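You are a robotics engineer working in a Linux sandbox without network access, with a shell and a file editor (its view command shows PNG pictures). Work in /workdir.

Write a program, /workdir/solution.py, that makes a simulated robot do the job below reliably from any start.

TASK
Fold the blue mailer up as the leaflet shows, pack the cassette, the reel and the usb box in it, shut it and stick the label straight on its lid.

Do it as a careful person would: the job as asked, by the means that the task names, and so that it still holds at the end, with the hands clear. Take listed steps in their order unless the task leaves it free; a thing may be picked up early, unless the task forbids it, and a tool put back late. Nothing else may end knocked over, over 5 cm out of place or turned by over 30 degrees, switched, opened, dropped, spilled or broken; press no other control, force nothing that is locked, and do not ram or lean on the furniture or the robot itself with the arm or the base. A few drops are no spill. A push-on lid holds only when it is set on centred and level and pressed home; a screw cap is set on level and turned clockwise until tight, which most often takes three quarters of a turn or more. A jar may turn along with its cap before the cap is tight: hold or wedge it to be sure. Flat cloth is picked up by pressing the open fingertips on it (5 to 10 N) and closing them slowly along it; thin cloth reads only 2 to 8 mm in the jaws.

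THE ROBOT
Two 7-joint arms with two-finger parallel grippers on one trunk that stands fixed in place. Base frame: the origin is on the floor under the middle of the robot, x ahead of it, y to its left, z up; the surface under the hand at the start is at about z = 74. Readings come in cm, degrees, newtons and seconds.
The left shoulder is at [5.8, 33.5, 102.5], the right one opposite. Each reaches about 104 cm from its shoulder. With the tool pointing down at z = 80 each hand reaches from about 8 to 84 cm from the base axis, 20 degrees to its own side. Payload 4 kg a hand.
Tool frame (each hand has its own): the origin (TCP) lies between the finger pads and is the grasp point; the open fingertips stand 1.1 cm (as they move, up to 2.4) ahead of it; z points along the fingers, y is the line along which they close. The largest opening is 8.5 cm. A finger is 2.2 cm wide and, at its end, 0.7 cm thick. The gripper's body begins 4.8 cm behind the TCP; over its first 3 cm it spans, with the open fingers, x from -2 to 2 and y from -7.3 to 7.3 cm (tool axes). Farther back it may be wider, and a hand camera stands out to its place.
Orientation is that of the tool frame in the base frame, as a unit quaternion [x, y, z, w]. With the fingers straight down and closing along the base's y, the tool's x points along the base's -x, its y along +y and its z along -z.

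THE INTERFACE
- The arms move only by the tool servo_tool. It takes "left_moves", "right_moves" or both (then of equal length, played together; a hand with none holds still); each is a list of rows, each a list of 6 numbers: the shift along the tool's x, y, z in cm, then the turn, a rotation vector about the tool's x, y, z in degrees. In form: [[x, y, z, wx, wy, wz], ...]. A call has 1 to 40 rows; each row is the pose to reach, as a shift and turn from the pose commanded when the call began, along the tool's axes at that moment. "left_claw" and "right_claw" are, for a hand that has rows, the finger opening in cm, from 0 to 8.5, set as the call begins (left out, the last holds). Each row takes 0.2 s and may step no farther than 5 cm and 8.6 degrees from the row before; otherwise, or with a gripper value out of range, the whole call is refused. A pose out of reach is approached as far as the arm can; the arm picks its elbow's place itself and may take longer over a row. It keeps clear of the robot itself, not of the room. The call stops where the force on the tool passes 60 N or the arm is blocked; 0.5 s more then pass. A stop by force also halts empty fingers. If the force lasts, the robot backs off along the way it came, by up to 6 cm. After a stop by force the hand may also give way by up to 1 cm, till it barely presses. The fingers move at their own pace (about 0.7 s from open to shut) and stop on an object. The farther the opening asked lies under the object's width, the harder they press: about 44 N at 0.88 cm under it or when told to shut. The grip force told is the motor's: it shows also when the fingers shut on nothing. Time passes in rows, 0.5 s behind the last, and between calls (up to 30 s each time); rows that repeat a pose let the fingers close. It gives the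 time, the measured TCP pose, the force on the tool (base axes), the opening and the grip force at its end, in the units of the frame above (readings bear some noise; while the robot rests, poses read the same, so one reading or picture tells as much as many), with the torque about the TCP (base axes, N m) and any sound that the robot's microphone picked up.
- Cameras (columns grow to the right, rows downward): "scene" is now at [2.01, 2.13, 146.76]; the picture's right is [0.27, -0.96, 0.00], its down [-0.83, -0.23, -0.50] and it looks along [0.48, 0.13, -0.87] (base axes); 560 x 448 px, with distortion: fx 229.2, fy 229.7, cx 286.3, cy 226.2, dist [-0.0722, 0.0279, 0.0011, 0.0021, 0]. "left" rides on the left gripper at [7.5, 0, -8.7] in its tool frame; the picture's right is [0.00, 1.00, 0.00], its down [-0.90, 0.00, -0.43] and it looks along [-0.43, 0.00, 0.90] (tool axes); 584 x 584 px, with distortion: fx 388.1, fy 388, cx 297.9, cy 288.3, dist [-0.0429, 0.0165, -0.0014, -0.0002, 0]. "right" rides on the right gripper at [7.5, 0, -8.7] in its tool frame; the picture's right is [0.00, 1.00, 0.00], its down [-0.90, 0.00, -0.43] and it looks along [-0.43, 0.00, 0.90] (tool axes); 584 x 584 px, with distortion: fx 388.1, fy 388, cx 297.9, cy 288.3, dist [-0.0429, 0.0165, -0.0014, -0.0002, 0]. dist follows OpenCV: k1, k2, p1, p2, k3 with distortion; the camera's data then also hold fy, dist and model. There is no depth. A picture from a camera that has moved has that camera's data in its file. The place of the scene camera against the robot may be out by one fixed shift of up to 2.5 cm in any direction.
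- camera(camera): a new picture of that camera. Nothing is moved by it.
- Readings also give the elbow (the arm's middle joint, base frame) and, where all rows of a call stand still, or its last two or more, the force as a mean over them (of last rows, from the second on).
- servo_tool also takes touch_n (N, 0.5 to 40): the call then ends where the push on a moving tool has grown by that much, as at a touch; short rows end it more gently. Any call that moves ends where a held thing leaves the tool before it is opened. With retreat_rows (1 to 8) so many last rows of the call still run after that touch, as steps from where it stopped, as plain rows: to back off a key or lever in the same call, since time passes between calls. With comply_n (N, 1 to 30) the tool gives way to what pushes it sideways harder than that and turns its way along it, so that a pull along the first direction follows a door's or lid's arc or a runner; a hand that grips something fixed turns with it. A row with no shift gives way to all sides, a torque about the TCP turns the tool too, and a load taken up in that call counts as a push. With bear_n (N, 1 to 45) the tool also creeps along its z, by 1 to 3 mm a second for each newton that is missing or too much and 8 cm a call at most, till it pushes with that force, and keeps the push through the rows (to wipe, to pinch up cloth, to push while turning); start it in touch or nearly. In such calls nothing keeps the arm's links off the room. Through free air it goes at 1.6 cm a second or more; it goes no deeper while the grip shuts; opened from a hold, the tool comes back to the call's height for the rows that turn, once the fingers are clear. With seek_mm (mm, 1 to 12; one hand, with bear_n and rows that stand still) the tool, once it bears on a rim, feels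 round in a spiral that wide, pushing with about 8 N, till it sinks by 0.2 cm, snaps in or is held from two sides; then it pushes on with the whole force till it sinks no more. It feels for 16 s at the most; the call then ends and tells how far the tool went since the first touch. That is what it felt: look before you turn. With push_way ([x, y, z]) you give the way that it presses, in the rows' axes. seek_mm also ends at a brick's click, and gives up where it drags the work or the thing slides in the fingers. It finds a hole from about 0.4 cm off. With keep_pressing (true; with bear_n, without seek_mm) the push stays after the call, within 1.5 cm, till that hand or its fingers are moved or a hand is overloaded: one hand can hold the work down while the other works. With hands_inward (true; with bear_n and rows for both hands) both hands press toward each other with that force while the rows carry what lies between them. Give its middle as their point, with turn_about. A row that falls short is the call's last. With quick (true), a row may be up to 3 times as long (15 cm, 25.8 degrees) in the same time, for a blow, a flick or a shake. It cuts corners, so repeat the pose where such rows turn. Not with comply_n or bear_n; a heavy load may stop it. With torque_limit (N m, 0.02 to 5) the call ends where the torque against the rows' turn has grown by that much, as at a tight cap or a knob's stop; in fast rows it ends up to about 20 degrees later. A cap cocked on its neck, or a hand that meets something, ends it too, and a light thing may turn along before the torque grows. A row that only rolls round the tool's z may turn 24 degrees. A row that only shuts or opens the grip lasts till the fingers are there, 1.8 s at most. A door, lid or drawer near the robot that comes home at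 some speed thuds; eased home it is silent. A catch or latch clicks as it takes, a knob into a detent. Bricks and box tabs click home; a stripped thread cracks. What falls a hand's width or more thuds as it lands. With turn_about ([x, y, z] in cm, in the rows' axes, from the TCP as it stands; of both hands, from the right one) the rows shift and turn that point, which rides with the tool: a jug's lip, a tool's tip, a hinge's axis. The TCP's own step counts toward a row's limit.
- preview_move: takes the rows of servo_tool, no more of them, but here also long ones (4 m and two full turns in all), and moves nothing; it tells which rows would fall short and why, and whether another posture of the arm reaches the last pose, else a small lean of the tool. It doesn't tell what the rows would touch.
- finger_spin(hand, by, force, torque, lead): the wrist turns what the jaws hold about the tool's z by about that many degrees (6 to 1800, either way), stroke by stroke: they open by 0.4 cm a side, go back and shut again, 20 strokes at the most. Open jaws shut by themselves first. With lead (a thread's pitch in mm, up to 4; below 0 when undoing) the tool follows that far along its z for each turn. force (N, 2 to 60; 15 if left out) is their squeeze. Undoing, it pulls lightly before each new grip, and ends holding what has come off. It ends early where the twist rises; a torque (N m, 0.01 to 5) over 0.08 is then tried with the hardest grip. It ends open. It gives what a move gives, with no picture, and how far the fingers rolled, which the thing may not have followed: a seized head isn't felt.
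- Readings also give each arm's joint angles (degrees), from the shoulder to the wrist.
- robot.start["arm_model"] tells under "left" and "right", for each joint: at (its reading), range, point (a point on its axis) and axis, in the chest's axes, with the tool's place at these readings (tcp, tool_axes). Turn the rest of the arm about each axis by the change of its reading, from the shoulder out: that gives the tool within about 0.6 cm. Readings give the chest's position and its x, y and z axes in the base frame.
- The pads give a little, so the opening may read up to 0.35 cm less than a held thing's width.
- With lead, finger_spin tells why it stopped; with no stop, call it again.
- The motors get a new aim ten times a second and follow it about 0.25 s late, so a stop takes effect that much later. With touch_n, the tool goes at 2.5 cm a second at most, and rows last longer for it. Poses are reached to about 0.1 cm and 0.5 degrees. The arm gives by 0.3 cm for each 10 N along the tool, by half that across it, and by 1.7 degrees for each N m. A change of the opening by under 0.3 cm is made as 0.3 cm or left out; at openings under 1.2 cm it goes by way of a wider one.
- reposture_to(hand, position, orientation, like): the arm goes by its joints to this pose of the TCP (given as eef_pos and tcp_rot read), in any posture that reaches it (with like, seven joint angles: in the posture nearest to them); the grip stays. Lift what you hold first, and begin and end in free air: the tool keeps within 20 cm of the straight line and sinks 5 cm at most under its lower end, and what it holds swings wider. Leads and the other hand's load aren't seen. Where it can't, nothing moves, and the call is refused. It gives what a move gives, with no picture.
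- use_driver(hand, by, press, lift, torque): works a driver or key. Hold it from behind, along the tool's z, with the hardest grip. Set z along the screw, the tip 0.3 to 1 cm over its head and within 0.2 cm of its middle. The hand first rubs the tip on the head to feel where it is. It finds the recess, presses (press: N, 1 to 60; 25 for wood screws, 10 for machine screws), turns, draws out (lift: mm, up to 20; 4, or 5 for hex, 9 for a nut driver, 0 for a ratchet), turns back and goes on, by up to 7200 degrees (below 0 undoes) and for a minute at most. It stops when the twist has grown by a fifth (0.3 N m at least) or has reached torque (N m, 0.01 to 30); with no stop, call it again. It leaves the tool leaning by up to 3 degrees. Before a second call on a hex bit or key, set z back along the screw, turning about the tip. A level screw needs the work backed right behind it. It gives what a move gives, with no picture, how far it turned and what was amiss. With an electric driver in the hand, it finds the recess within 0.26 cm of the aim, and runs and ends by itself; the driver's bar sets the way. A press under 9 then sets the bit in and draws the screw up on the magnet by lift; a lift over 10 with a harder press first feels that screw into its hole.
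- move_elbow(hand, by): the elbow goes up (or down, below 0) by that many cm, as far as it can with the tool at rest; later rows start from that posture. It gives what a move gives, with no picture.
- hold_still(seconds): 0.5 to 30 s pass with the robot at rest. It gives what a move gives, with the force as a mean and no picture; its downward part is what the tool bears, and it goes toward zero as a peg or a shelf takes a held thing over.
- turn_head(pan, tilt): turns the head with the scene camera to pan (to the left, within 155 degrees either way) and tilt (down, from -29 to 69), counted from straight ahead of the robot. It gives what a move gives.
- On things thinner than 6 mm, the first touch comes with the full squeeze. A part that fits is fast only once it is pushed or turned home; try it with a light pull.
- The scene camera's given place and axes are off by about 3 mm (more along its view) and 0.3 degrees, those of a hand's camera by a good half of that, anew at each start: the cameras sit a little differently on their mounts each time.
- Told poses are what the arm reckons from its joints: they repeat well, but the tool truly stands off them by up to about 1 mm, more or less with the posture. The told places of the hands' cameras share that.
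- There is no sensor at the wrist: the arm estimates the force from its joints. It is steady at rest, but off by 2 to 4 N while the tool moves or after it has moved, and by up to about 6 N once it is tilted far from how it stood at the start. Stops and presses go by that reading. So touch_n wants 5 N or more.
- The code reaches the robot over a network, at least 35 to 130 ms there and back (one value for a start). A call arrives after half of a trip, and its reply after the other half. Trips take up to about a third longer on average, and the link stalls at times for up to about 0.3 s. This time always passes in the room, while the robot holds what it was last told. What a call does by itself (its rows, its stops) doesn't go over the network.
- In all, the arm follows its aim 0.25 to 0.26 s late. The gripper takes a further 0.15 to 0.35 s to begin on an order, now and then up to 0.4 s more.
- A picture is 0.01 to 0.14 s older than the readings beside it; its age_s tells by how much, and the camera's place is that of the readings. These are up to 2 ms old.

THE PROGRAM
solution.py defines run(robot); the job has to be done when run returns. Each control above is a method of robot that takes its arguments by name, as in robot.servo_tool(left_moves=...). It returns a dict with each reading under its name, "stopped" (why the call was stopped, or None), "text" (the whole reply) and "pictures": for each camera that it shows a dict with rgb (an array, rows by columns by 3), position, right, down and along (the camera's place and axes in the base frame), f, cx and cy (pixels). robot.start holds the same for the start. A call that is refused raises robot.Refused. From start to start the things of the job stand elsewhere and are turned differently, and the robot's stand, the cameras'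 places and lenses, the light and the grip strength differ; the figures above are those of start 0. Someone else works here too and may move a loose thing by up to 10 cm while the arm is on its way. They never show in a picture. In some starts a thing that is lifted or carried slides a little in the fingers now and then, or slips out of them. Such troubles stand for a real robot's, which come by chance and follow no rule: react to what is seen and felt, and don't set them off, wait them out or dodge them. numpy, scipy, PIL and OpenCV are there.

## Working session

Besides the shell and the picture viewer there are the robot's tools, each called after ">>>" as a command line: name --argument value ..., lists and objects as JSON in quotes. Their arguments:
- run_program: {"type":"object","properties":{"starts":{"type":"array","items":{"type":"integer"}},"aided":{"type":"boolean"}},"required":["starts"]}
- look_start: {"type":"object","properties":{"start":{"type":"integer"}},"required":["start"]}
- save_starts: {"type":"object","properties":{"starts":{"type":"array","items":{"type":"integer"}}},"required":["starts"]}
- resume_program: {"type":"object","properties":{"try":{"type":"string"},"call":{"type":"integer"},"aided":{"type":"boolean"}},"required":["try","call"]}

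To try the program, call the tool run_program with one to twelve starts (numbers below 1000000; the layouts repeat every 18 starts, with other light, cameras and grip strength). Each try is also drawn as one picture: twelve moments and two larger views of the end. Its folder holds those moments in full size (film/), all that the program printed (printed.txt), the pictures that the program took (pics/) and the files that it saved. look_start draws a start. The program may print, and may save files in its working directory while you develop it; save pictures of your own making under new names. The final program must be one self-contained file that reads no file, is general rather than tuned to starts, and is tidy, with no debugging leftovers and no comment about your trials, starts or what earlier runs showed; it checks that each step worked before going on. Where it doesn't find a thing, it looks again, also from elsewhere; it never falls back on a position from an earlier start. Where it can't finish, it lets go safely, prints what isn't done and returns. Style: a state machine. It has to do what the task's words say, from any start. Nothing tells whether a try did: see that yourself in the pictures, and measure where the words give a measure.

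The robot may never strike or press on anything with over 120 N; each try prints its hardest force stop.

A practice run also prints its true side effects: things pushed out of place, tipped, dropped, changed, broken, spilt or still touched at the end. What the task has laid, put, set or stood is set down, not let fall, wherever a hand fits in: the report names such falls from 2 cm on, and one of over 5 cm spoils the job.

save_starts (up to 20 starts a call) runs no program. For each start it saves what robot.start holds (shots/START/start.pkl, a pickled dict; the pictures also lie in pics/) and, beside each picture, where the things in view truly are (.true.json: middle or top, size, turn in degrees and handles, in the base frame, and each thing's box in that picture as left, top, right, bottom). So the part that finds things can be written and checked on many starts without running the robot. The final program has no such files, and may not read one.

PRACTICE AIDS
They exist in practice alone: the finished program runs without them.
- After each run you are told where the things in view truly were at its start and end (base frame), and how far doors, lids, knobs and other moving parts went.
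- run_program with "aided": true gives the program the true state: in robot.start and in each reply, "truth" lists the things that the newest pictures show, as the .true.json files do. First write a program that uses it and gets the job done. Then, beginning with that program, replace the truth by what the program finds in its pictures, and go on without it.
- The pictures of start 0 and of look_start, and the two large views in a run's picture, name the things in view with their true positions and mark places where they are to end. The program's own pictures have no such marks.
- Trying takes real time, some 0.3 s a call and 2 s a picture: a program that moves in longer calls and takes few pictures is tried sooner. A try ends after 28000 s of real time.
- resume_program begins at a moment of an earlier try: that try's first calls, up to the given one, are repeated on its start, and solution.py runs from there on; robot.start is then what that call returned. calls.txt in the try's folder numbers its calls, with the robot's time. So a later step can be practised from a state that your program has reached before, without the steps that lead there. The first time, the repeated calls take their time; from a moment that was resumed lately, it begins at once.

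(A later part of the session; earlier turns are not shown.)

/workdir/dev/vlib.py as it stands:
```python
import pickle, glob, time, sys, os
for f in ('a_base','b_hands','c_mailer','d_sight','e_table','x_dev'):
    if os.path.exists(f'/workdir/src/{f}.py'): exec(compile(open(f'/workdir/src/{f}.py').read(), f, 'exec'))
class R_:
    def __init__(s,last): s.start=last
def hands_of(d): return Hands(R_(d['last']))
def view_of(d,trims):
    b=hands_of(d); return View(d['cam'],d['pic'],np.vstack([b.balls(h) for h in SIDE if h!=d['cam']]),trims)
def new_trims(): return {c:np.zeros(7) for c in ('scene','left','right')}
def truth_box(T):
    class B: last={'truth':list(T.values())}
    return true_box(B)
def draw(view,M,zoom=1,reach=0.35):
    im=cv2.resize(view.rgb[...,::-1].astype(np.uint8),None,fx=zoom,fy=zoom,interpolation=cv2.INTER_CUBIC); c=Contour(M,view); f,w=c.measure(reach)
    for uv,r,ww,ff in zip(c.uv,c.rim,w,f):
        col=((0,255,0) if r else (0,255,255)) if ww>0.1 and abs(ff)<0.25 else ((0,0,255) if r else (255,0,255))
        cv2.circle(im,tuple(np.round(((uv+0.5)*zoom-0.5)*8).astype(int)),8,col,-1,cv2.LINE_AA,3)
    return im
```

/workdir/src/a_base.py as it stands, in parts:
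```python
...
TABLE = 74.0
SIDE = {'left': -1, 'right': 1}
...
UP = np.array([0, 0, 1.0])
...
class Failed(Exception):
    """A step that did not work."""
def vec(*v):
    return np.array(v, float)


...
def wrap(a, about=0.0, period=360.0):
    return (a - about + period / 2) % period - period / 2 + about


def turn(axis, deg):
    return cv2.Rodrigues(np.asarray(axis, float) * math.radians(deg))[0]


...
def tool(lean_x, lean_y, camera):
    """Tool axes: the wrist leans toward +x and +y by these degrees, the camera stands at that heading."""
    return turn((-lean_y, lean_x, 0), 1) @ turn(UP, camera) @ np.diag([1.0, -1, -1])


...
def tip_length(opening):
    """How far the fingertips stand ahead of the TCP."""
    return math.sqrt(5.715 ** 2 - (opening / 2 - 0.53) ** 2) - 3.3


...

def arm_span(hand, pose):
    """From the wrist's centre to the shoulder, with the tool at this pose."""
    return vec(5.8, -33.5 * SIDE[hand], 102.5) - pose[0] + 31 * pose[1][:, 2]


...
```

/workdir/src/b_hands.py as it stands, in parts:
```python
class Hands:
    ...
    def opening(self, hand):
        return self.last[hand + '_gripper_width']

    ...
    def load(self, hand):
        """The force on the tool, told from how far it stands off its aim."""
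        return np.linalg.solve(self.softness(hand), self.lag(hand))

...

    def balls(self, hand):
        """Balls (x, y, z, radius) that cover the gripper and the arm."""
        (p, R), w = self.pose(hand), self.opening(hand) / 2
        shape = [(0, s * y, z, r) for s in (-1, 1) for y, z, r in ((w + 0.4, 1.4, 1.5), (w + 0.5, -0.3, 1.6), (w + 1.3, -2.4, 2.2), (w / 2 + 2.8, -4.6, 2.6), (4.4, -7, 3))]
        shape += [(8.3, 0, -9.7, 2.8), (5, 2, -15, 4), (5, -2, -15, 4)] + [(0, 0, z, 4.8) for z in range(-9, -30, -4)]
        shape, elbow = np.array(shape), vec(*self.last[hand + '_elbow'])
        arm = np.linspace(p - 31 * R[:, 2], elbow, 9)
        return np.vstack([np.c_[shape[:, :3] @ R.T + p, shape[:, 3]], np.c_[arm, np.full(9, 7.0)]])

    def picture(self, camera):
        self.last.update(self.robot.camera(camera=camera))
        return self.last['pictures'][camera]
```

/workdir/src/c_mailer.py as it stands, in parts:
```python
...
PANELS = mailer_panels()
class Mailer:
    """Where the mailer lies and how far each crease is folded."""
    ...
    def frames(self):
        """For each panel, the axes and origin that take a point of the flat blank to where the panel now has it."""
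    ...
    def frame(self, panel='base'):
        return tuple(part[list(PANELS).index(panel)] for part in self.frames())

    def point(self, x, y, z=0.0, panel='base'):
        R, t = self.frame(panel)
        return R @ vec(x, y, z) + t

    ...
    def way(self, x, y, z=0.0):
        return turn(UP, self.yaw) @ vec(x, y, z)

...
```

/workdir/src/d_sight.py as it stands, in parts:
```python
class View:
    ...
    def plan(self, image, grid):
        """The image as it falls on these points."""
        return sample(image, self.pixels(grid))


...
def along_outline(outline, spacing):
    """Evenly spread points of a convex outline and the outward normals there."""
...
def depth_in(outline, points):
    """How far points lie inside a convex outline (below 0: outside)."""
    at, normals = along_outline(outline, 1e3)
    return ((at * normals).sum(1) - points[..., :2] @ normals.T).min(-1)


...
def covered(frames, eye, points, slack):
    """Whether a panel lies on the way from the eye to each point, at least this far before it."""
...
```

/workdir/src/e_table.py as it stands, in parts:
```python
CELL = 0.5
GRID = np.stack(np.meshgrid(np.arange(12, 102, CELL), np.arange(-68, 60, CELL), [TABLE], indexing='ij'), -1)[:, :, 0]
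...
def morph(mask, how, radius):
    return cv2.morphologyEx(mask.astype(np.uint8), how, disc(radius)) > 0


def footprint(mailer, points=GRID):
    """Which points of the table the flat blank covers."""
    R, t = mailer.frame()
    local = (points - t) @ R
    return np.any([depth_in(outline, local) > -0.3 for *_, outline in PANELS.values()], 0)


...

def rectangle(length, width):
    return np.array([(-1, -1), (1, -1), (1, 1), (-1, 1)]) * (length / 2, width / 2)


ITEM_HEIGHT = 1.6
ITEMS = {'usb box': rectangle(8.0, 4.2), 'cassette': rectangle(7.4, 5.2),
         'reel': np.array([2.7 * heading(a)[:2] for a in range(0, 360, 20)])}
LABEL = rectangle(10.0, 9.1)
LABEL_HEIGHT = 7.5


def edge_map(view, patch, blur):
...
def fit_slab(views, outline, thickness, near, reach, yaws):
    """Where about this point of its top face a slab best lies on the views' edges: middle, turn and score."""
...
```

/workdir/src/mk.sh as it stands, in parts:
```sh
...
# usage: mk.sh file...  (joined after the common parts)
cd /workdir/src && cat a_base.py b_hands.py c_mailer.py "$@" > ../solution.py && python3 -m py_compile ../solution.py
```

View /workdir/pics/s.png

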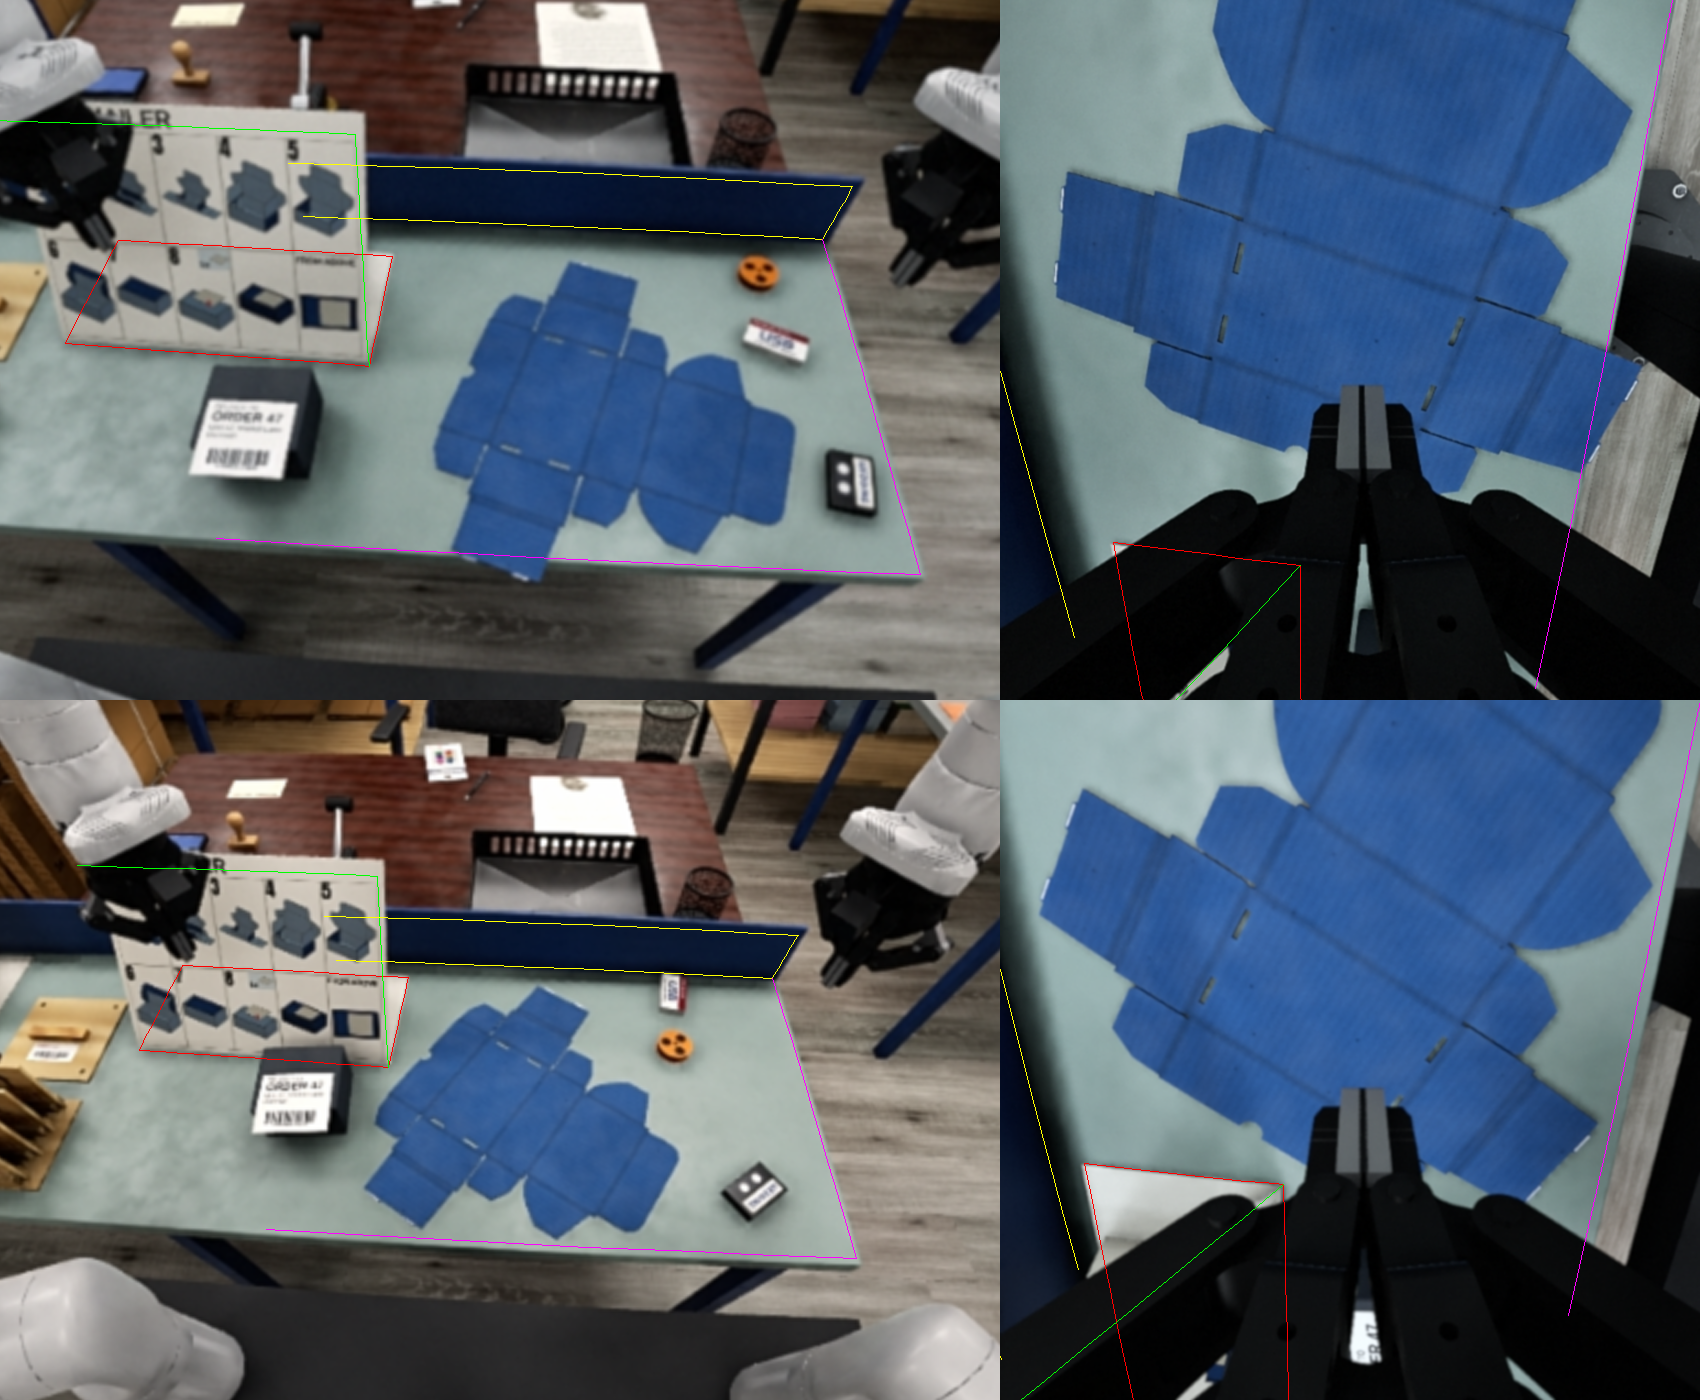

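```bash
cd /workdir/src; mkdir -p old; cp *.py old/; mv e[0-9]*.py job.py old/ 2>/dev/null
python3 - <<'E'
import re
s=open('b_hands.py').read()
old=s[s.index("    def balls(self, hand):"):s.index("    def picture(self, camera):")]
new='''    def balls(self, hand):
        """Balls (x, y, z, radius) that cover the gripper and the arm."""
        p, R = self.pose(hand)
        arm = np.linspace(p - 31 * R[:, 2], vec(*self.last[hand + '_elbow']), 9)
        return np.vstack([gripper_balls((p, R), self.opening(hand)), np.c_[arm, np.full(9, 7.0)]])

'''
s=s.replace(old,new)
open('b_hands.py','w').write(s)
s=open('a_base.py').read()
s=s.replace('''def arm_span(hand, pose):''','''def gripper_balls(pose, opening):
    """Balls (x, y, z, radius) that cover a gripper with its camera, some 0.6 cm too large."""
    w = opening / 2
    finger = (w + 0.4, 1.4, 1.4), (w + 0.5, -0.3, 1.6), (w + 1.3, -2.4, 2.2), (w / 2 + 2.8, -4.6, 2.6), (4.4, -7, 3)
    shape = np.array([(0, s * y, z, r) for s in (-1, 1) for y, z, r in finger] + [(0, 0, z, 4.8) for z in range(-9, -30, -4)]
                     + [(8.3, 0, -9.7, 2.8), (5, 2, -15, 4), (5, -2, -15, 4)])
    return np.c_[shape[:, :3] @ pose[1].T + pose[0], shape[:, 3]]


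def arm_span(hand, pose):''')
open('a_base.py','w').write(s)
s=open('e_table.py').read()
head=s[:s.index("def footprint")]
tail=s[s.index("def rectangle"):]
mid='''def footprint(mailer):
    """Which points of the table the flat blank covers."""
    R, t = mailer.frame()
    return np.any([depth_in(outline, (GRID - t) @ R) > -0.3 for *_, outline in PANELS.values()], 0)


class Table:
    """The table's borders and the large things on it, found around the flat blank."""

    def __init__(self, view, mailer):
        blank = footprint(mailer)
        self.around = morph(blank, cv2.MORPH_DILATE, 5) & ~morph(blank, cv2.MORPH_DILATE, 1.5)
        bare, blue, dark = self.colours(view)
        x, y = GRID[..., 0], GRID[..., 1]
        top = morph(bare, cv2.MORPH_OPEN, 1) | blank
        self.near = x[np.argmax(top[:, abs(y[0] - mailer.y) < 30].mean(1) > 0.5), 0] + 1
        self.right = y[0, np.argmax(top[(x[:, 0] > self.near) & (x[:, 0] < self.near + 40)].mean(0) > 0.5)] + 0.3
        fence = blue & dark & ~blank
        self.far = x[np.argmax(fence[:, (y[0] > self.right + 2) & (y[0] < self.right + 40)].mean(1) > 0.6), 0] - 0.3
        self.inside = (x > self.near + 1) & (x < self.far - 1.2) & (y > self.right + 0.5)
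        taken = self.patches(~bare & ~(blank & blue))
        _, part, stats, _ = cv2.connectedComponentsWithStats(taken.astype(np.uint8))
        self.large = taken & ((stats[part, 4] * CELL ** 2 > 170) | (stats[part, 0] + stats[part, 2] == len(y[0])))
        self.label = self.label_place(view)
        if self.label:
            R, middle = turn(UP, self.label[1]), self.label[0]
            feeder = depth_in(FEEDER, (GRID - middle) @ R) > 0
            self.large |= feeder | (taken & np.isin(part, part[feeder]) & (y > y[feeder].min()))

    def colours(self, view):
        """Where the view shows bare table, where blue, and where something dark."""
        tone, blue = np.log(view.plan(view.rgb, GRID) + 8), view.plan(view.blue, GRID) > 0.7
        green, light = tone @ (-1, 1, 0), tone[..., 1]
        paler, dim = np.median(green[self.around & ~blue]) - green, np.median(light[self.around & ~blue]) - light
        gap = np.percentile(paler[(paler > 0.04) & (dim < 0.5) & ~blue], 25)
        return (paler < 0.6 * gap) & (dim < 0.9) & ~blue, blue, dim > 0.3

    def patches(self, mask):
        return morph(morph(morph(mask & self.inside, cv2.MORPH_OPEN, 0.5), cv2.MORPH_CLOSE, 1), cv2.MORPH_OPEN, 1)

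    def label_place(self, view):
        """The middle and turn of the label, a white patch before the feeder's dark top, or None."""
        level = GRID + LABEL_HEIGHT * UP
        white = np.log(view.plan(view.rgb, level).min(2) + 8)
        i, j = np.mgrid[-20:21, -20:21] * CELL
        guesses = []
        for yaw in range(-150, -29, 15):
            X, Y, _ = np.moveaxis(np.stack([i, j, 0 * i], -1) @ turn(UP, yaw), -1, 0)
            mean = lambda part: cv2.filter2D(white, -1, (part / part.sum()).astype(np.float32))
            score = mean((abs(X) < 4.5) & (abs(Y) < 4)) - mean((abs(X) < 4.5) & (abs(Y - 7) < 2))
            score[~self.inside | (GRID[..., 0] > self.far - 18)] = 0
            guesses.append((score.max(), yaw, score.argmax()))
        fits = [fit_slab([view], LABEL, 0, level.reshape(-1, 3)[k], 3, range(yaw - 15, yaw + 16, 5)) for _, yaw, k in sorted(guesses)[-3:]]
        middle, yaw, score = max(fits, key=lambda fit: fit[2])
        return (middle, yaw) if score > 0.25 else None

    def spots(self, view, mailer):
        """The places where small things lie, the plainest first."""
        bare, blue, _ = self.colours(view)
        small = self.patches(~bare & ~blue) & ~morph(self.large, cv2.MORPH_DILATE, 2)
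        if mailer.folds['back'] > 45:
            small[small] = ~covered(mailer.frames(), view.eye, GRID[small], -1e3)
        mass, spots = cv2.GaussianBlur(small.astype(np.float32), (0, 0), 1.8 / CELL), []
        while mass.max() > 0.33 and len(spots) < 7:
            spots.append(GRID.reshape(-1, 3)[mass.argmax()])
            mass[np.linalg.norm(GRID - spots[-1], axis=2) < 5.5] = 0
        return spots


'''
tail=tail.replace("LABEL_HEIGHT = 7.5\n","LABEL_HEIGHT = 7.5\nFEEDER = rectangle(12.0, 14.2) + (0, 2.5)\n")
open('e_table.py','w').write(head+tail.rstrip()+'\n\n\n'+mid.rstrip()+'\n')
E
cat > f_plan.py <<'E'


def blank_gaps(zones=()):
    """For points in the mailer's frame, on a grid 0.25 cm fine: how far they lie from the flat blank and these zones."""
    free = np.ones((480, 480), np.uint8)
    for outline in [panel[3] for panel in PANELS.values()] + list(zones):
        cv2.fillPoly(free, [np.round(outline * 4 + 240).astype(np.int32)], 0)
    return cv2.distanceTransform(free, cv2.DIST_L2, 5) / 4


PIVOT = vec(0, 5.5, 0)
NOOK = vec(15.45, 6.7, 0)
NOOKS = [NOOK * (a, b, 1) for a in (-1, 1) for b in (-1, 1)]
SWEPT = blank_gaps([rectangle(4.6, 4) + nook[:2] for nook in NOOKS])
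WORKED = blank_gaps([rectangle(66, 7), rectangle(38, 20) + (0, 2), rectangle(12, 8) + (12, 25.5), rectangle(18, 6) + (0, -14)])


def gaps(shape, path, points):
    """How near each point comes to the blank along a path, given as rows of the pivot's x and y and the yaw."""
    a = np.radians(path[:, 2:])
    dx, dy = points[:, 0] - path[:, :1], points[:, 1] - path[:, 1:2]
    local = np.stack([np.cos(a) * dx + np.sin(a) * dy, np.cos(a) * dy - np.sin(a) * dx], -1) + PIVOT[:2]
    i, j = np.moveaxis(np.clip(np.round(local * 4).astype(int) + 240, 0, 479), -1, 0)
    return shape[j, i].min(0)


def pivot_of(mailer):
    return vec(*mailer.point(*PIVOT)[:2], mailer.yaw)


def mailer_at(pivot):
    return Mailer(*(pivot[:2] - (turn(UP, pivot[2]) @ PIVOT)[:2]), pivot[2])


def rim_of(name, middle, yaw):
    """Points along an item's border as it lies on the table."""
    return along_outline(ITEMS[name], 1.0)[0] @ turn(UP, yaw)[:2, :2].T + middle[:2]


def stroke(path):
    """The nook for the right hand (the left takes the opposite one) with which the hands get farthest along a path, and how far."""
    best = 0, NOOK
    c, s = np.cos(np.radians(path[:, 2])), np.sin(np.radians(path[:, 2]))
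    for nook in NOOKS:
        good, ys = True, []
        for hand, side in SIDE.items():
            X, Y, _ = side * nook - PIVOT
            x, y = path[:, 0] + c * X - s * Y, path[:, 1] + s * X + c * Y
            span = np.hypot(x - 5.8, y + 33.5 * side)
            good &= (span > 29.5) & (span < 71.5)
            ys.append(y)
        good &= ys[0] - ys[1] > 8
        best = max(best, (int(np.argmin(np.r_[good, False])), nook), key=lambda pair: pair[0])
    return best


def plan_slide(mailer, goal, table, items):
    """A path that shifts, turns and shifts the flat blank to the goal, and the items that lie in its way."""
    start, end = pivot_of(mailer), pivot_of(goal)
    fence = np.c_[np.full(80, table.far), table.right + np.arange(80)]
    fixed = np.vstack([GRID[table.large & ~morph(table.large, cv2.MORPH_ERODE, 0.5)][::2, :2], fence])
    room = np.minimum(gaps(SWEPT, np.array([start, end]), fixed) - 0.3, 1.0)
    spots = [start[:2], end[:2]] + [(x, y) for x in np.arange(table.near + 16, table.far - 20, 2) for y in np.arange(table.right + 18, 12, 2)]
    angle = wrap(end[2] - start[2])
    plans = []
    for spot in spots:
        for by in [angle] + [angle - math.copysign(360, angle)] * int(abs(angle) > 100):
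            corners = [start, vec(*spot, start[2]), vec(*spot, start[2] + by), vec(*end[:2], start[2] + by)]
            legs = [np.linspace(a, b, math.ceil(np.linalg.norm((b - a) * (1, 1, 0.4)) / 1.2) + 1)[1:] for a, b in zip(corners, corners[1:])]
            path = np.vstack([start, *legs])
            done = strokes = 0
            while done < len(path) - 1 and strokes < 4:
                done, strokes = done + max(stroke(path[done:])[0] - 1, 0), strokes + 1
            if done == len(path) - 1:
                hit = [name for name, item in items.items() if gaps(SWEPT, path, rim_of(name, *item)).min() < 0.8]
                plans.append((len(path) + 15 * strokes + 25 * len(hit) + 300 * (room - gaps(SWEPT, path, fixed)).clip(0).max(), path, hit))
    if not plans:
        raise Failed('no way was found to turn the blank')
    return min(plans, key=lambda plan: plan[0])[1:]


def parking_place(name, path, table, items):
    """The middle and turn with which an item lies best out of the way of this path and of the work at its end."""
    points = GRID[table.inside].reshape(-1, 3)
    clear = np.zeros(GRID.shape[:2], np.float32)
    room = np.minimum(gaps(SWEPT, path[::2], points), gaps(WORKED, path[-1:], points))
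    for other_name, (middle, yaw) in items.items():
        if other_name != name:
            room = np.minimum(room, -depth_in(ITEMS[other_name], (points - middle) @ turn(UP, yaw)) - 1.2)
    clear[table.inside] = np.minimum(room, 2.0)
    clear[table.large] = 0
    best = -np.inf, None
    for yaw in 0, 90:
        size = np.ceil(abs(ITEMS[name] @ turn(UP, yaw)[:2, :2].T).max(0) / CELL).astype(int)
        least = cv2.erode(clear, np.ones(2 * size - 1, np.uint8))
        span = np.hypot(GRID[..., 0] - 5.8, GRID[..., 1] + 33.5)
        score = least - 0.02 * np.linalg.norm(GRID - items[name][0], axis=2) - 0.2 * (abs(span - 50) - 18).clip(0)
        score[(GRID[..., 0] > table.far - 6 - yaw / 30) | (GRID[..., 1] > path[-1, 1]) | (least < 1)] = -np.inf
        if score.max() > best[0]:
            best = score.max(), (GRID.reshape(-1, 3)[score.argmax()], yaw)
    if not best[1]:
        raise Failed(f'there is no free place for the {name}')
    return best[1]


def clearance(pose, opening, solids):
    """The least gap between a gripper and solids given as (middle, yaw, half sizes)."""
    balls = gripper_balls(pose, opening)
    gap = lambda middle, yaw, half: np.linalg.norm((abs((balls[:, :3] - middle) @ turn(UP, yaw)) - half).clip(0), axis=1)
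    return min((gap(*solid) - balls[:, 3]).min() for solid in solids) + 0.6


def item_width(name):
    return float(np.ptp(ITEMS[name][:, 1]))


def holding(middle, yaw, pitch, roll, name):
    """The pose for the fingers on an item's long sides, with the camera at this yaw and the wrist pitched toward it."""
    R = turn(UP, yaw) @ tool(pitch, roll, 0)
    low = vec(middle[0], middle[1], middle[2] - ITEM_HEIGHT + 0.3 + 1.1 * abs(R[2, 0]) + 3 * abs(R[2, 1]))
    return low - tip_length(item_width(name)) * R[:, 2], R


def best_grasp(name, middle, yaw, solids):
    """The camera's yaw, the pitch and the roll with which the right hand best takes an item."""
    grasps = []
    for camera in range(-30, 210, 30) if name == 'reel' else (wrap(yaw, 80), wrap(yaw + 180, 80)):
        for pitch in 0, 8, 16, 24:
            for roll in 0, -7, 7:
                pose = holding(middle, camera, pitch, roll, name)
                span = np.linalg.norm(arm_span('right', pose))
                gap = min(clearance((pose[0] - up * pose[1][:, 2], pose[1]), item_width(name) + 1.8, solids) for up in (0, 4, 8))
                twist = abs(camera - 120) - 100 + 0.8 * max(0, -20 - middle[1]) * (camera > 120)
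                fault = max(0, 0.4 - gap) + max(0, abs(span - 50.5) - 20.5) + max(0, twist) / 10
                grasps.append((20 * fault + abs(roll) + 0.3 * pitch + 0.02 * abs(camera - 150), fault, camera, pitch, roll))
    _, fault, *grasp = min(grasps)
    return grasp if fault < 0.8 else None
E
cat > ../dev/v5.py <<'E'
exec(open('/workdir/dev/vlib.py').read())
cal=pickle.load(open('/tmp/cal.pkl','rb')); ims=[]; out={}
for f in sorted(cal):
    D,T,_=pickle.load(open(f,'rb')); trims,x,y,yaw=cal[f]; V=[view_of(d,trims) for d in D]; M=Mailer(x,y,yaw)
    t0=time.time(); t=Table(V[0],M); sp=t.spots(V[0],M); side=GRID[t.large][:,1].min()
    items={n:(vec(*T[n]['centre'][:2],T[n]['centre'][2]+.8),T[n]['yaw']) for n in ITEMS}
    goal=Mailer(np.clip(47,t.near+14.5,t.near+20),min(-3,side-26),-90)
    im=V[0].plan(V[0].rgb,GRID)[...,::-1].copy(); im[t.large]=im[t.large]*.5+(0,0,120)
    im=cv2.resize(im,None,fx=2,fy=2); px=lambda P:np.round((np.asarray(P)[...,1::-1]-(-68,12))*4).astype(np.int32)
    msg=[]; t1=time.time()
    for k in range(5):
        path,hit=plan_slide(M,goal,t,items)
        hit+=[n for n in items if gaps(WORKED,path[-1:],rim_of(n,*items[n])).min()<0.5]
        if not hit: break
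        n=hit[0]
        solids=[(vec(t.far+5,0,TABLE),0,vec(5,200,11.5))]+[(m-0.8*UP,a,vec(*ITEMS[o].max(0),.8)) for o,(m,a) in items.items() if o!=n]
        g=best_grasp(n,*items[n],solids)
        try: m,a=parking_place(n,path,t,items)
        except Failed as e: msg.append(str(e)); break
        items[n]=m+1.6*UP,a; msg.append(f'{n[:3]}{g}>{m[0]:.0f},{m[1]:.0f},{a}')
    for p in path[::6]:
        for q in EDGE_AT[EDGE_CREASE=='']@mailer_at(p).frame()[0].T+mailer_at(p).frame()[1]: cv2.circle(im,tuple(px(q)),0,(255,255,0))
    for n,(o,at,ax,poly) in PANELS.items(): cv2.polylines(im,[px(np.c_[poly,0*poly[:,0]]@goal.frame()[0].T+goal.frame()[1])],True,(255,255,255))
    for n in items: cv2.polylines(im,[px(rim_of(n,*items[n]))],True,(0,255,255))
    fixed=GRID[t.large][:,:2]
    print(f[-11:-9],np.round(t.label[0]-T['label']['centre'],1),round(wrap(t.label[1]-T['label']['yaw'])),len(sp),'side',side,len(path),stroke(path)[0],round(gaps(SWEPT,path,fixed).min(),1),msg,f'{t1-t0:.1f} {time.time()-t1:.1f}')
    ims.append(im[::-1,::-1][20:340,60:500].astype(np.uint8))
cv2.imwrite('/workdir/pics/s.png',np.vstack([np.hstack(ims[i:i+4]) for i in range(0,12,4)]))
E
sed -i "s/'e_table','x_dev'/'e_table','f_plan','x_dev'/" ../dev/vlib.py; python3 ../dev/v5.py
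```

```text
Traceback (most recent call last):
  File "/workdir/src/../dev/v5.py", line 26, in <module>
    print(f[-11:-9],np.round(t.label[0]-T['label']['centre'],1),round(wrap(t.label[1]-T['label']['yaw'])),len(sp),'side',side,len(path),stroke(path)[0],round(gaps(SWEPT,path,fixed).min(),1),msg,f'{t1-t0:.1f} {time.time()-t1:.1f}')
                             ~~~~~~~^^^
TypeError: 'NoneType' object is not subscriptable
```

View /workdir/pics/s.png

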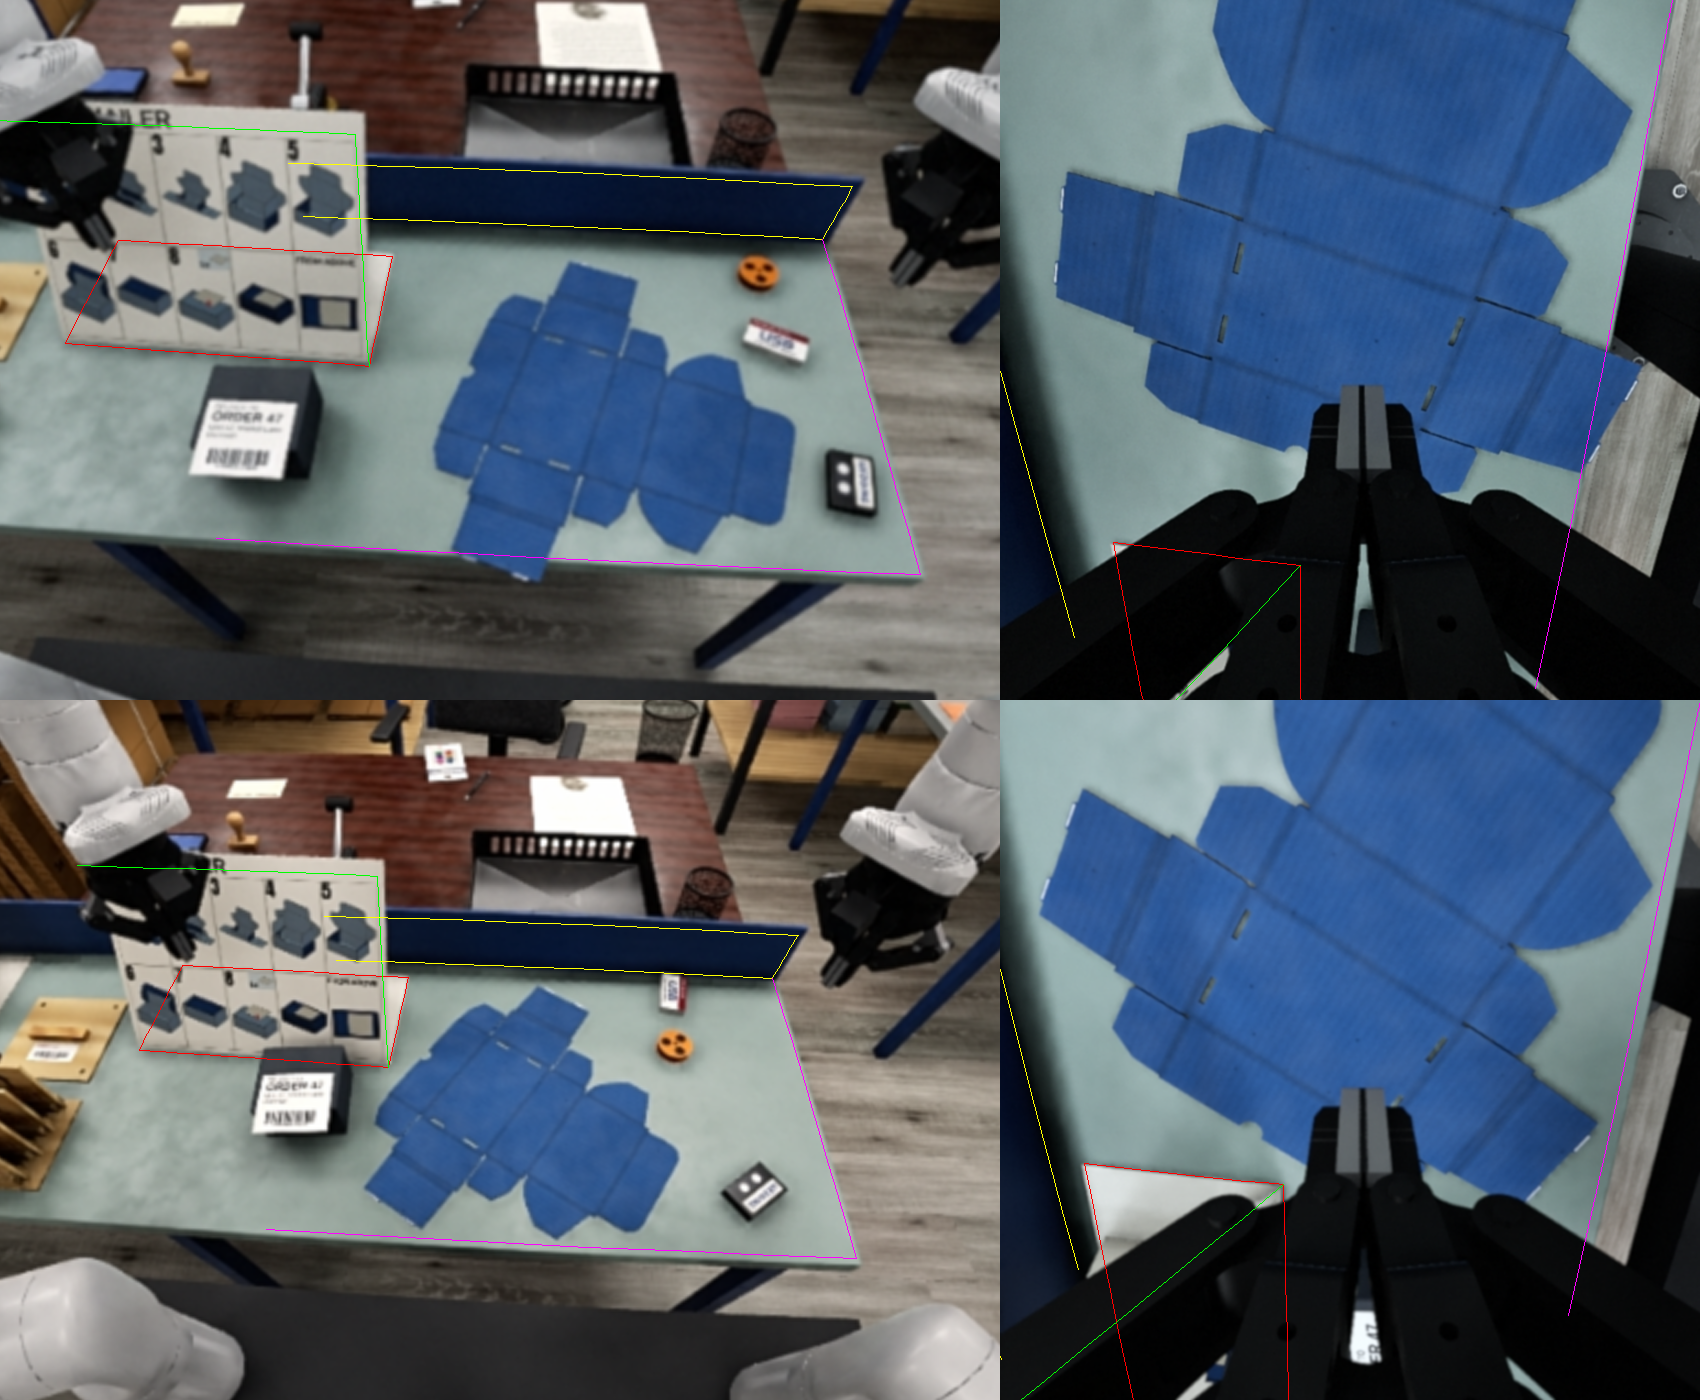

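```bash
cd /workdir; cat > /tmp/l.py <<'E'
exec(open('/workdir/dev/vlib.py').read())
cal=pickle.load(open('/tmp/cal.pkl','rb'))
for f in sorted(cal):
    D,T,_=pickle.load(open(f,'rb')); trims,x,y,yaw=cal[f]; V=[view_of(d,trims) for d in D]; M=Mailer(x,y,yaw); t=Table(V[0],M); view=V[0]
    level = GRID + LABEL_HEIGHT * UP
    white = np.log(view.plan(view.rgb, level).min(2) + 8)
    i, j = np.mgrid[-20:21, -20:21] * CELL; g=[]
    for yaw in range(-150, -29, 15):
        X, Y, _ = np.moveaxis(np.stack([i, j, 0 * i], -1) @ turn(UP, yaw), -1, 0)
        mean = lambda part: cv2.filter2D(white, -1, (part / part.sum()).astype(np.float32))
        score = mean((abs(X) < 4.5) & (abs(Y) < 4)) - mean((abs(X) < 4.5) & (abs(Y - 7) < 2))
        score[~t.inside | (GRID[..., 0] > t.far - 18)] = 0
        g.append((round(float(score.max()),2),yaw,level.reshape(-1,3)[score.argmax()][:2].tolist()))
    print(T['label']['centre'][:2],T['label']['yaw'],sorted(g)[-3:],t.label is not None)
E
python3 /tmp/l.py
```

```text
[41.5, 45.1] -111.0 [(1.2, -60, [32.0, 33.0]), (1.24, -45, [33.5, 32.0]), (1.3, -30, [36.0, 30.5])] False
[37.2, 26.6] -89.0 [(1.2, -120, [37.5, 26.0]), (1.28, -135, [37.5, 26.0]), (1.39, -150, [37.5, 26.0])] False
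[34.9, 37.6] -86.0 [(1.1, -120, [35.0, 37.0]), (1.21, -135, [35.5, 37.0]), (1.34, -150, [35.0, 37.0])] False
[41.1, 36.1] -69.0 [(2.04, -105, [65.5, 59.5]), (2.22, -75, [65.5, 58.0]), (2.41, -90, [65.5, 59.5])] False
[39.3, 27.7] -85.0 [(1.14, -135, [40.0, 27.5]), (1.15, -90, [39.5, 27.0]), (1.18, -150, [40.0, 27.5])] True
[44.6, 27.4] -71.0 [(1.86, -105, [64.5, 59.5]), (1.95, -75, [64.5, 58.5]), (2.24, -90, [64.5, 59.5])] False
[50.0, 43.0] -73.0 [(1.64, -90, [37.0, 39.0]), (1.65, -60, [38.5, 34.5]), (1.67, -75, [37.5, 36.5])] False
[53.3, 37.5] -90.0 [(2.18, -105, [65.0, 59.5]), (2.3, -75, [65.5, 58.0]), (2.48, -90, [65.0, 59.5])] False
[29.2, 46.1] -103.0 [(1.24, -90, [44.5, 37.0]), (1.26, -150, [29.0, 44.0]), (1.38, -30, [25.0, 31.0])] False
[44.3, 35.6] -83.0 [(1.7, -45, [70.5, 51.5]), (1.85, -90, [64.0, 59.5]), (2.06, -30, [70.5, 50.5])] False
[43.4, 19.9] -90.0 [(1.61, -45, [70.5, 53.5]), (1.81, -150, [71.0, -52.0]), (1.98, -30, [71.0, 52.0])] False
[47.1, 27.3] -93.0 [(1.84, -105, [64.5, 59.5]), (1.94, -75, [65.0, 58.0]), (2.12, -90, [64.5, 59.5])] False
```

```bash
cd /workdir/src; python3 - <<'E'
s=open('e_table.py').read()
old=s[s.index("    def label_place"):s.index("    def spots")]
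new='''    def label_place(self, view):
        """The middle and turn of the label, a patch of white with the feeder's dark top behind it, or None."""
        level = GRID + LABEL_HEIGHT * UP
        bare, blue, dim = self.colours(view, level)
        paper, dark = (~bare & ~blue & (dim < 0.35)).astype(np.float32), (dim > 0.7).astype(np.float32)
        score = cv2.blur(paper, (15, 15)) * cv2.dilate(cv2.blur(dark, (13, 5), anchor=(6, 0)), np.ones((15, 9), np.uint8), anchor=(4, 0))
        score -= cv2.blur(paper, (41, 41))
        score[~self.inside | (GRID[..., 0] > self.far - 20)] = 0
        fits = []
        for _ in range(3):
            near = level.reshape(-1, 3)[score.argmax()]
            fits.append(fit_slab([view], LABEL, 0, near, 4, range(-134, -45, 4)))
            score[np.linalg.norm(level - near, axis=2) < 7] = 0
        middle, yaw, score = max(fits, key=lambda fit: fit[2])
        return (middle, yaw) if score > 0.3 else None

'''
s=s.replace(old,new)
s=s.replace('''    def colours(self, view):
        """Where the view shows bare table, where blue, and where something dark."""
        tone, blue = np.log(view.plan(view.rgb, GRID) + 8), view.plan(view.blue, GRID) > 0.7
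        green, light = tone @ (-1, 1, 0), tone[..., 1]
        paler, dim = np.median(green[self.around & ~blue]) - green, np.median(light[self.around & ~blue]) - light
''','''    def colours(self, view, level=GRID):
        """Where the view shows bare table, where blue, and how much dimmer than the table it is."""
        tone, blue = np.log(view.plan(view.rgb, level) + 8), view.plan(view.blue, level) > 0.7
        change = np.median(np.log(view.plan(view.rgb, GRID)[self.around] + 8), 0) - tone
        paler, dim = change @ (-1, 1, 0), change[..., 1]
''').replace("& ~blue, blue, dim > 0.3","& ~blue, blue, dim").replace("bare, blue, dark = self.colours(view)","bare, blue, dim = self.colours(view)").replace("fence = blue & dark & ~blank","fence = blue & (dim > 0.3) & ~blank")
open('e_table.py','w').write(s)
E
python3 ../dev/v5.py
```

```text
18 [-0.1 -0.1  0. ] 0 3 side 27.5 18 18 4.4 ['usb[44.0, 0, 0]>63,-22,90', 'ree[150, 0, 0]>38,-30,0'] 0.5 0.5
19 [0.3 0.  0. ] -1 5 side 15.5 46 13 2.7 [] 0.4 0.3
20 [ 0.2 -0.   0. ] 0 3 side 24.5 40 40 1.5 ['cas[52.0, 0, 0]>52,-34,90', 'ree[150, 0, 0]>68,-35,0'] 0.5 0.7
21 [-0.  -0.2  0. ] 0 4 side 27.5 19 19 8.9 ['usb[52.0, 0, 0]>57,-32,0', 'cas[150.0, 8, 0]>74,-28,0', 'ree[150, 0, 0]>40,-31,0'] 0.5 0.7
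22 [ 0.2 -0.2  0. ] 0 3 side 17.0 50 19 1.5 ['ree[150, 0, 0]>57,-36,0', 'usb[171.0, 0, 0]>68,-31,0'] 0.4 0.8
23 [-0.2 -0.2  0. ] 0 3 side 16.0 18 18 1.5 ['cas[32.0, 0, 0]>40,-38,90'] 0.3 0.4
24 [ 0. -0.  0.] 0 4 side 33.5 7 7 12.5 ['usb[152.0, 0, 0]>65,-22,90', 'cas[110.0, 0, 7]>73,-26,90', 'ree[150, 0, 0]>40,-30,0'] 0.5 0.6
25 [ 0.3 -0.2  0. ] 0 4 side 29.5 52 15 8.7 ['cas[198.0, 0, 0]>44,-32,90', 'usb[167.0, 16, 0]>73,-26,0'] 0.5 0.6
26 [-0.1 -0.4  0. ] 0 3 side 27.5 19 19 8.2 ['usb[138.0, 0, 0]>65,-25,0', 'cas[143.0, 0, 0]>53,-28,90', 'ree[150, 0, 0]>28,-30,0'] 0.5 0.6
27 [ 0.  -0.2  0. ] 0 3 side 26.5 11 11 3.8 ['ree[150, 0, 0]>62,-28,0', 'cas[83.0, 0, 0]>44,-32,90'] 0.5 0.5
28 [ 0.1 -0.2  0. ] 0 3 side 12.5 81 31 1.1 ['usb[36.0, 0, 0]>74,-36,0'] 0.4 0.6
29 [-0.  -0.2  0. ] 0 3 side 17.5 52 17 1.5 ['ree[150, 0, 0]>56,-43,0'] 0.5 0.7
```

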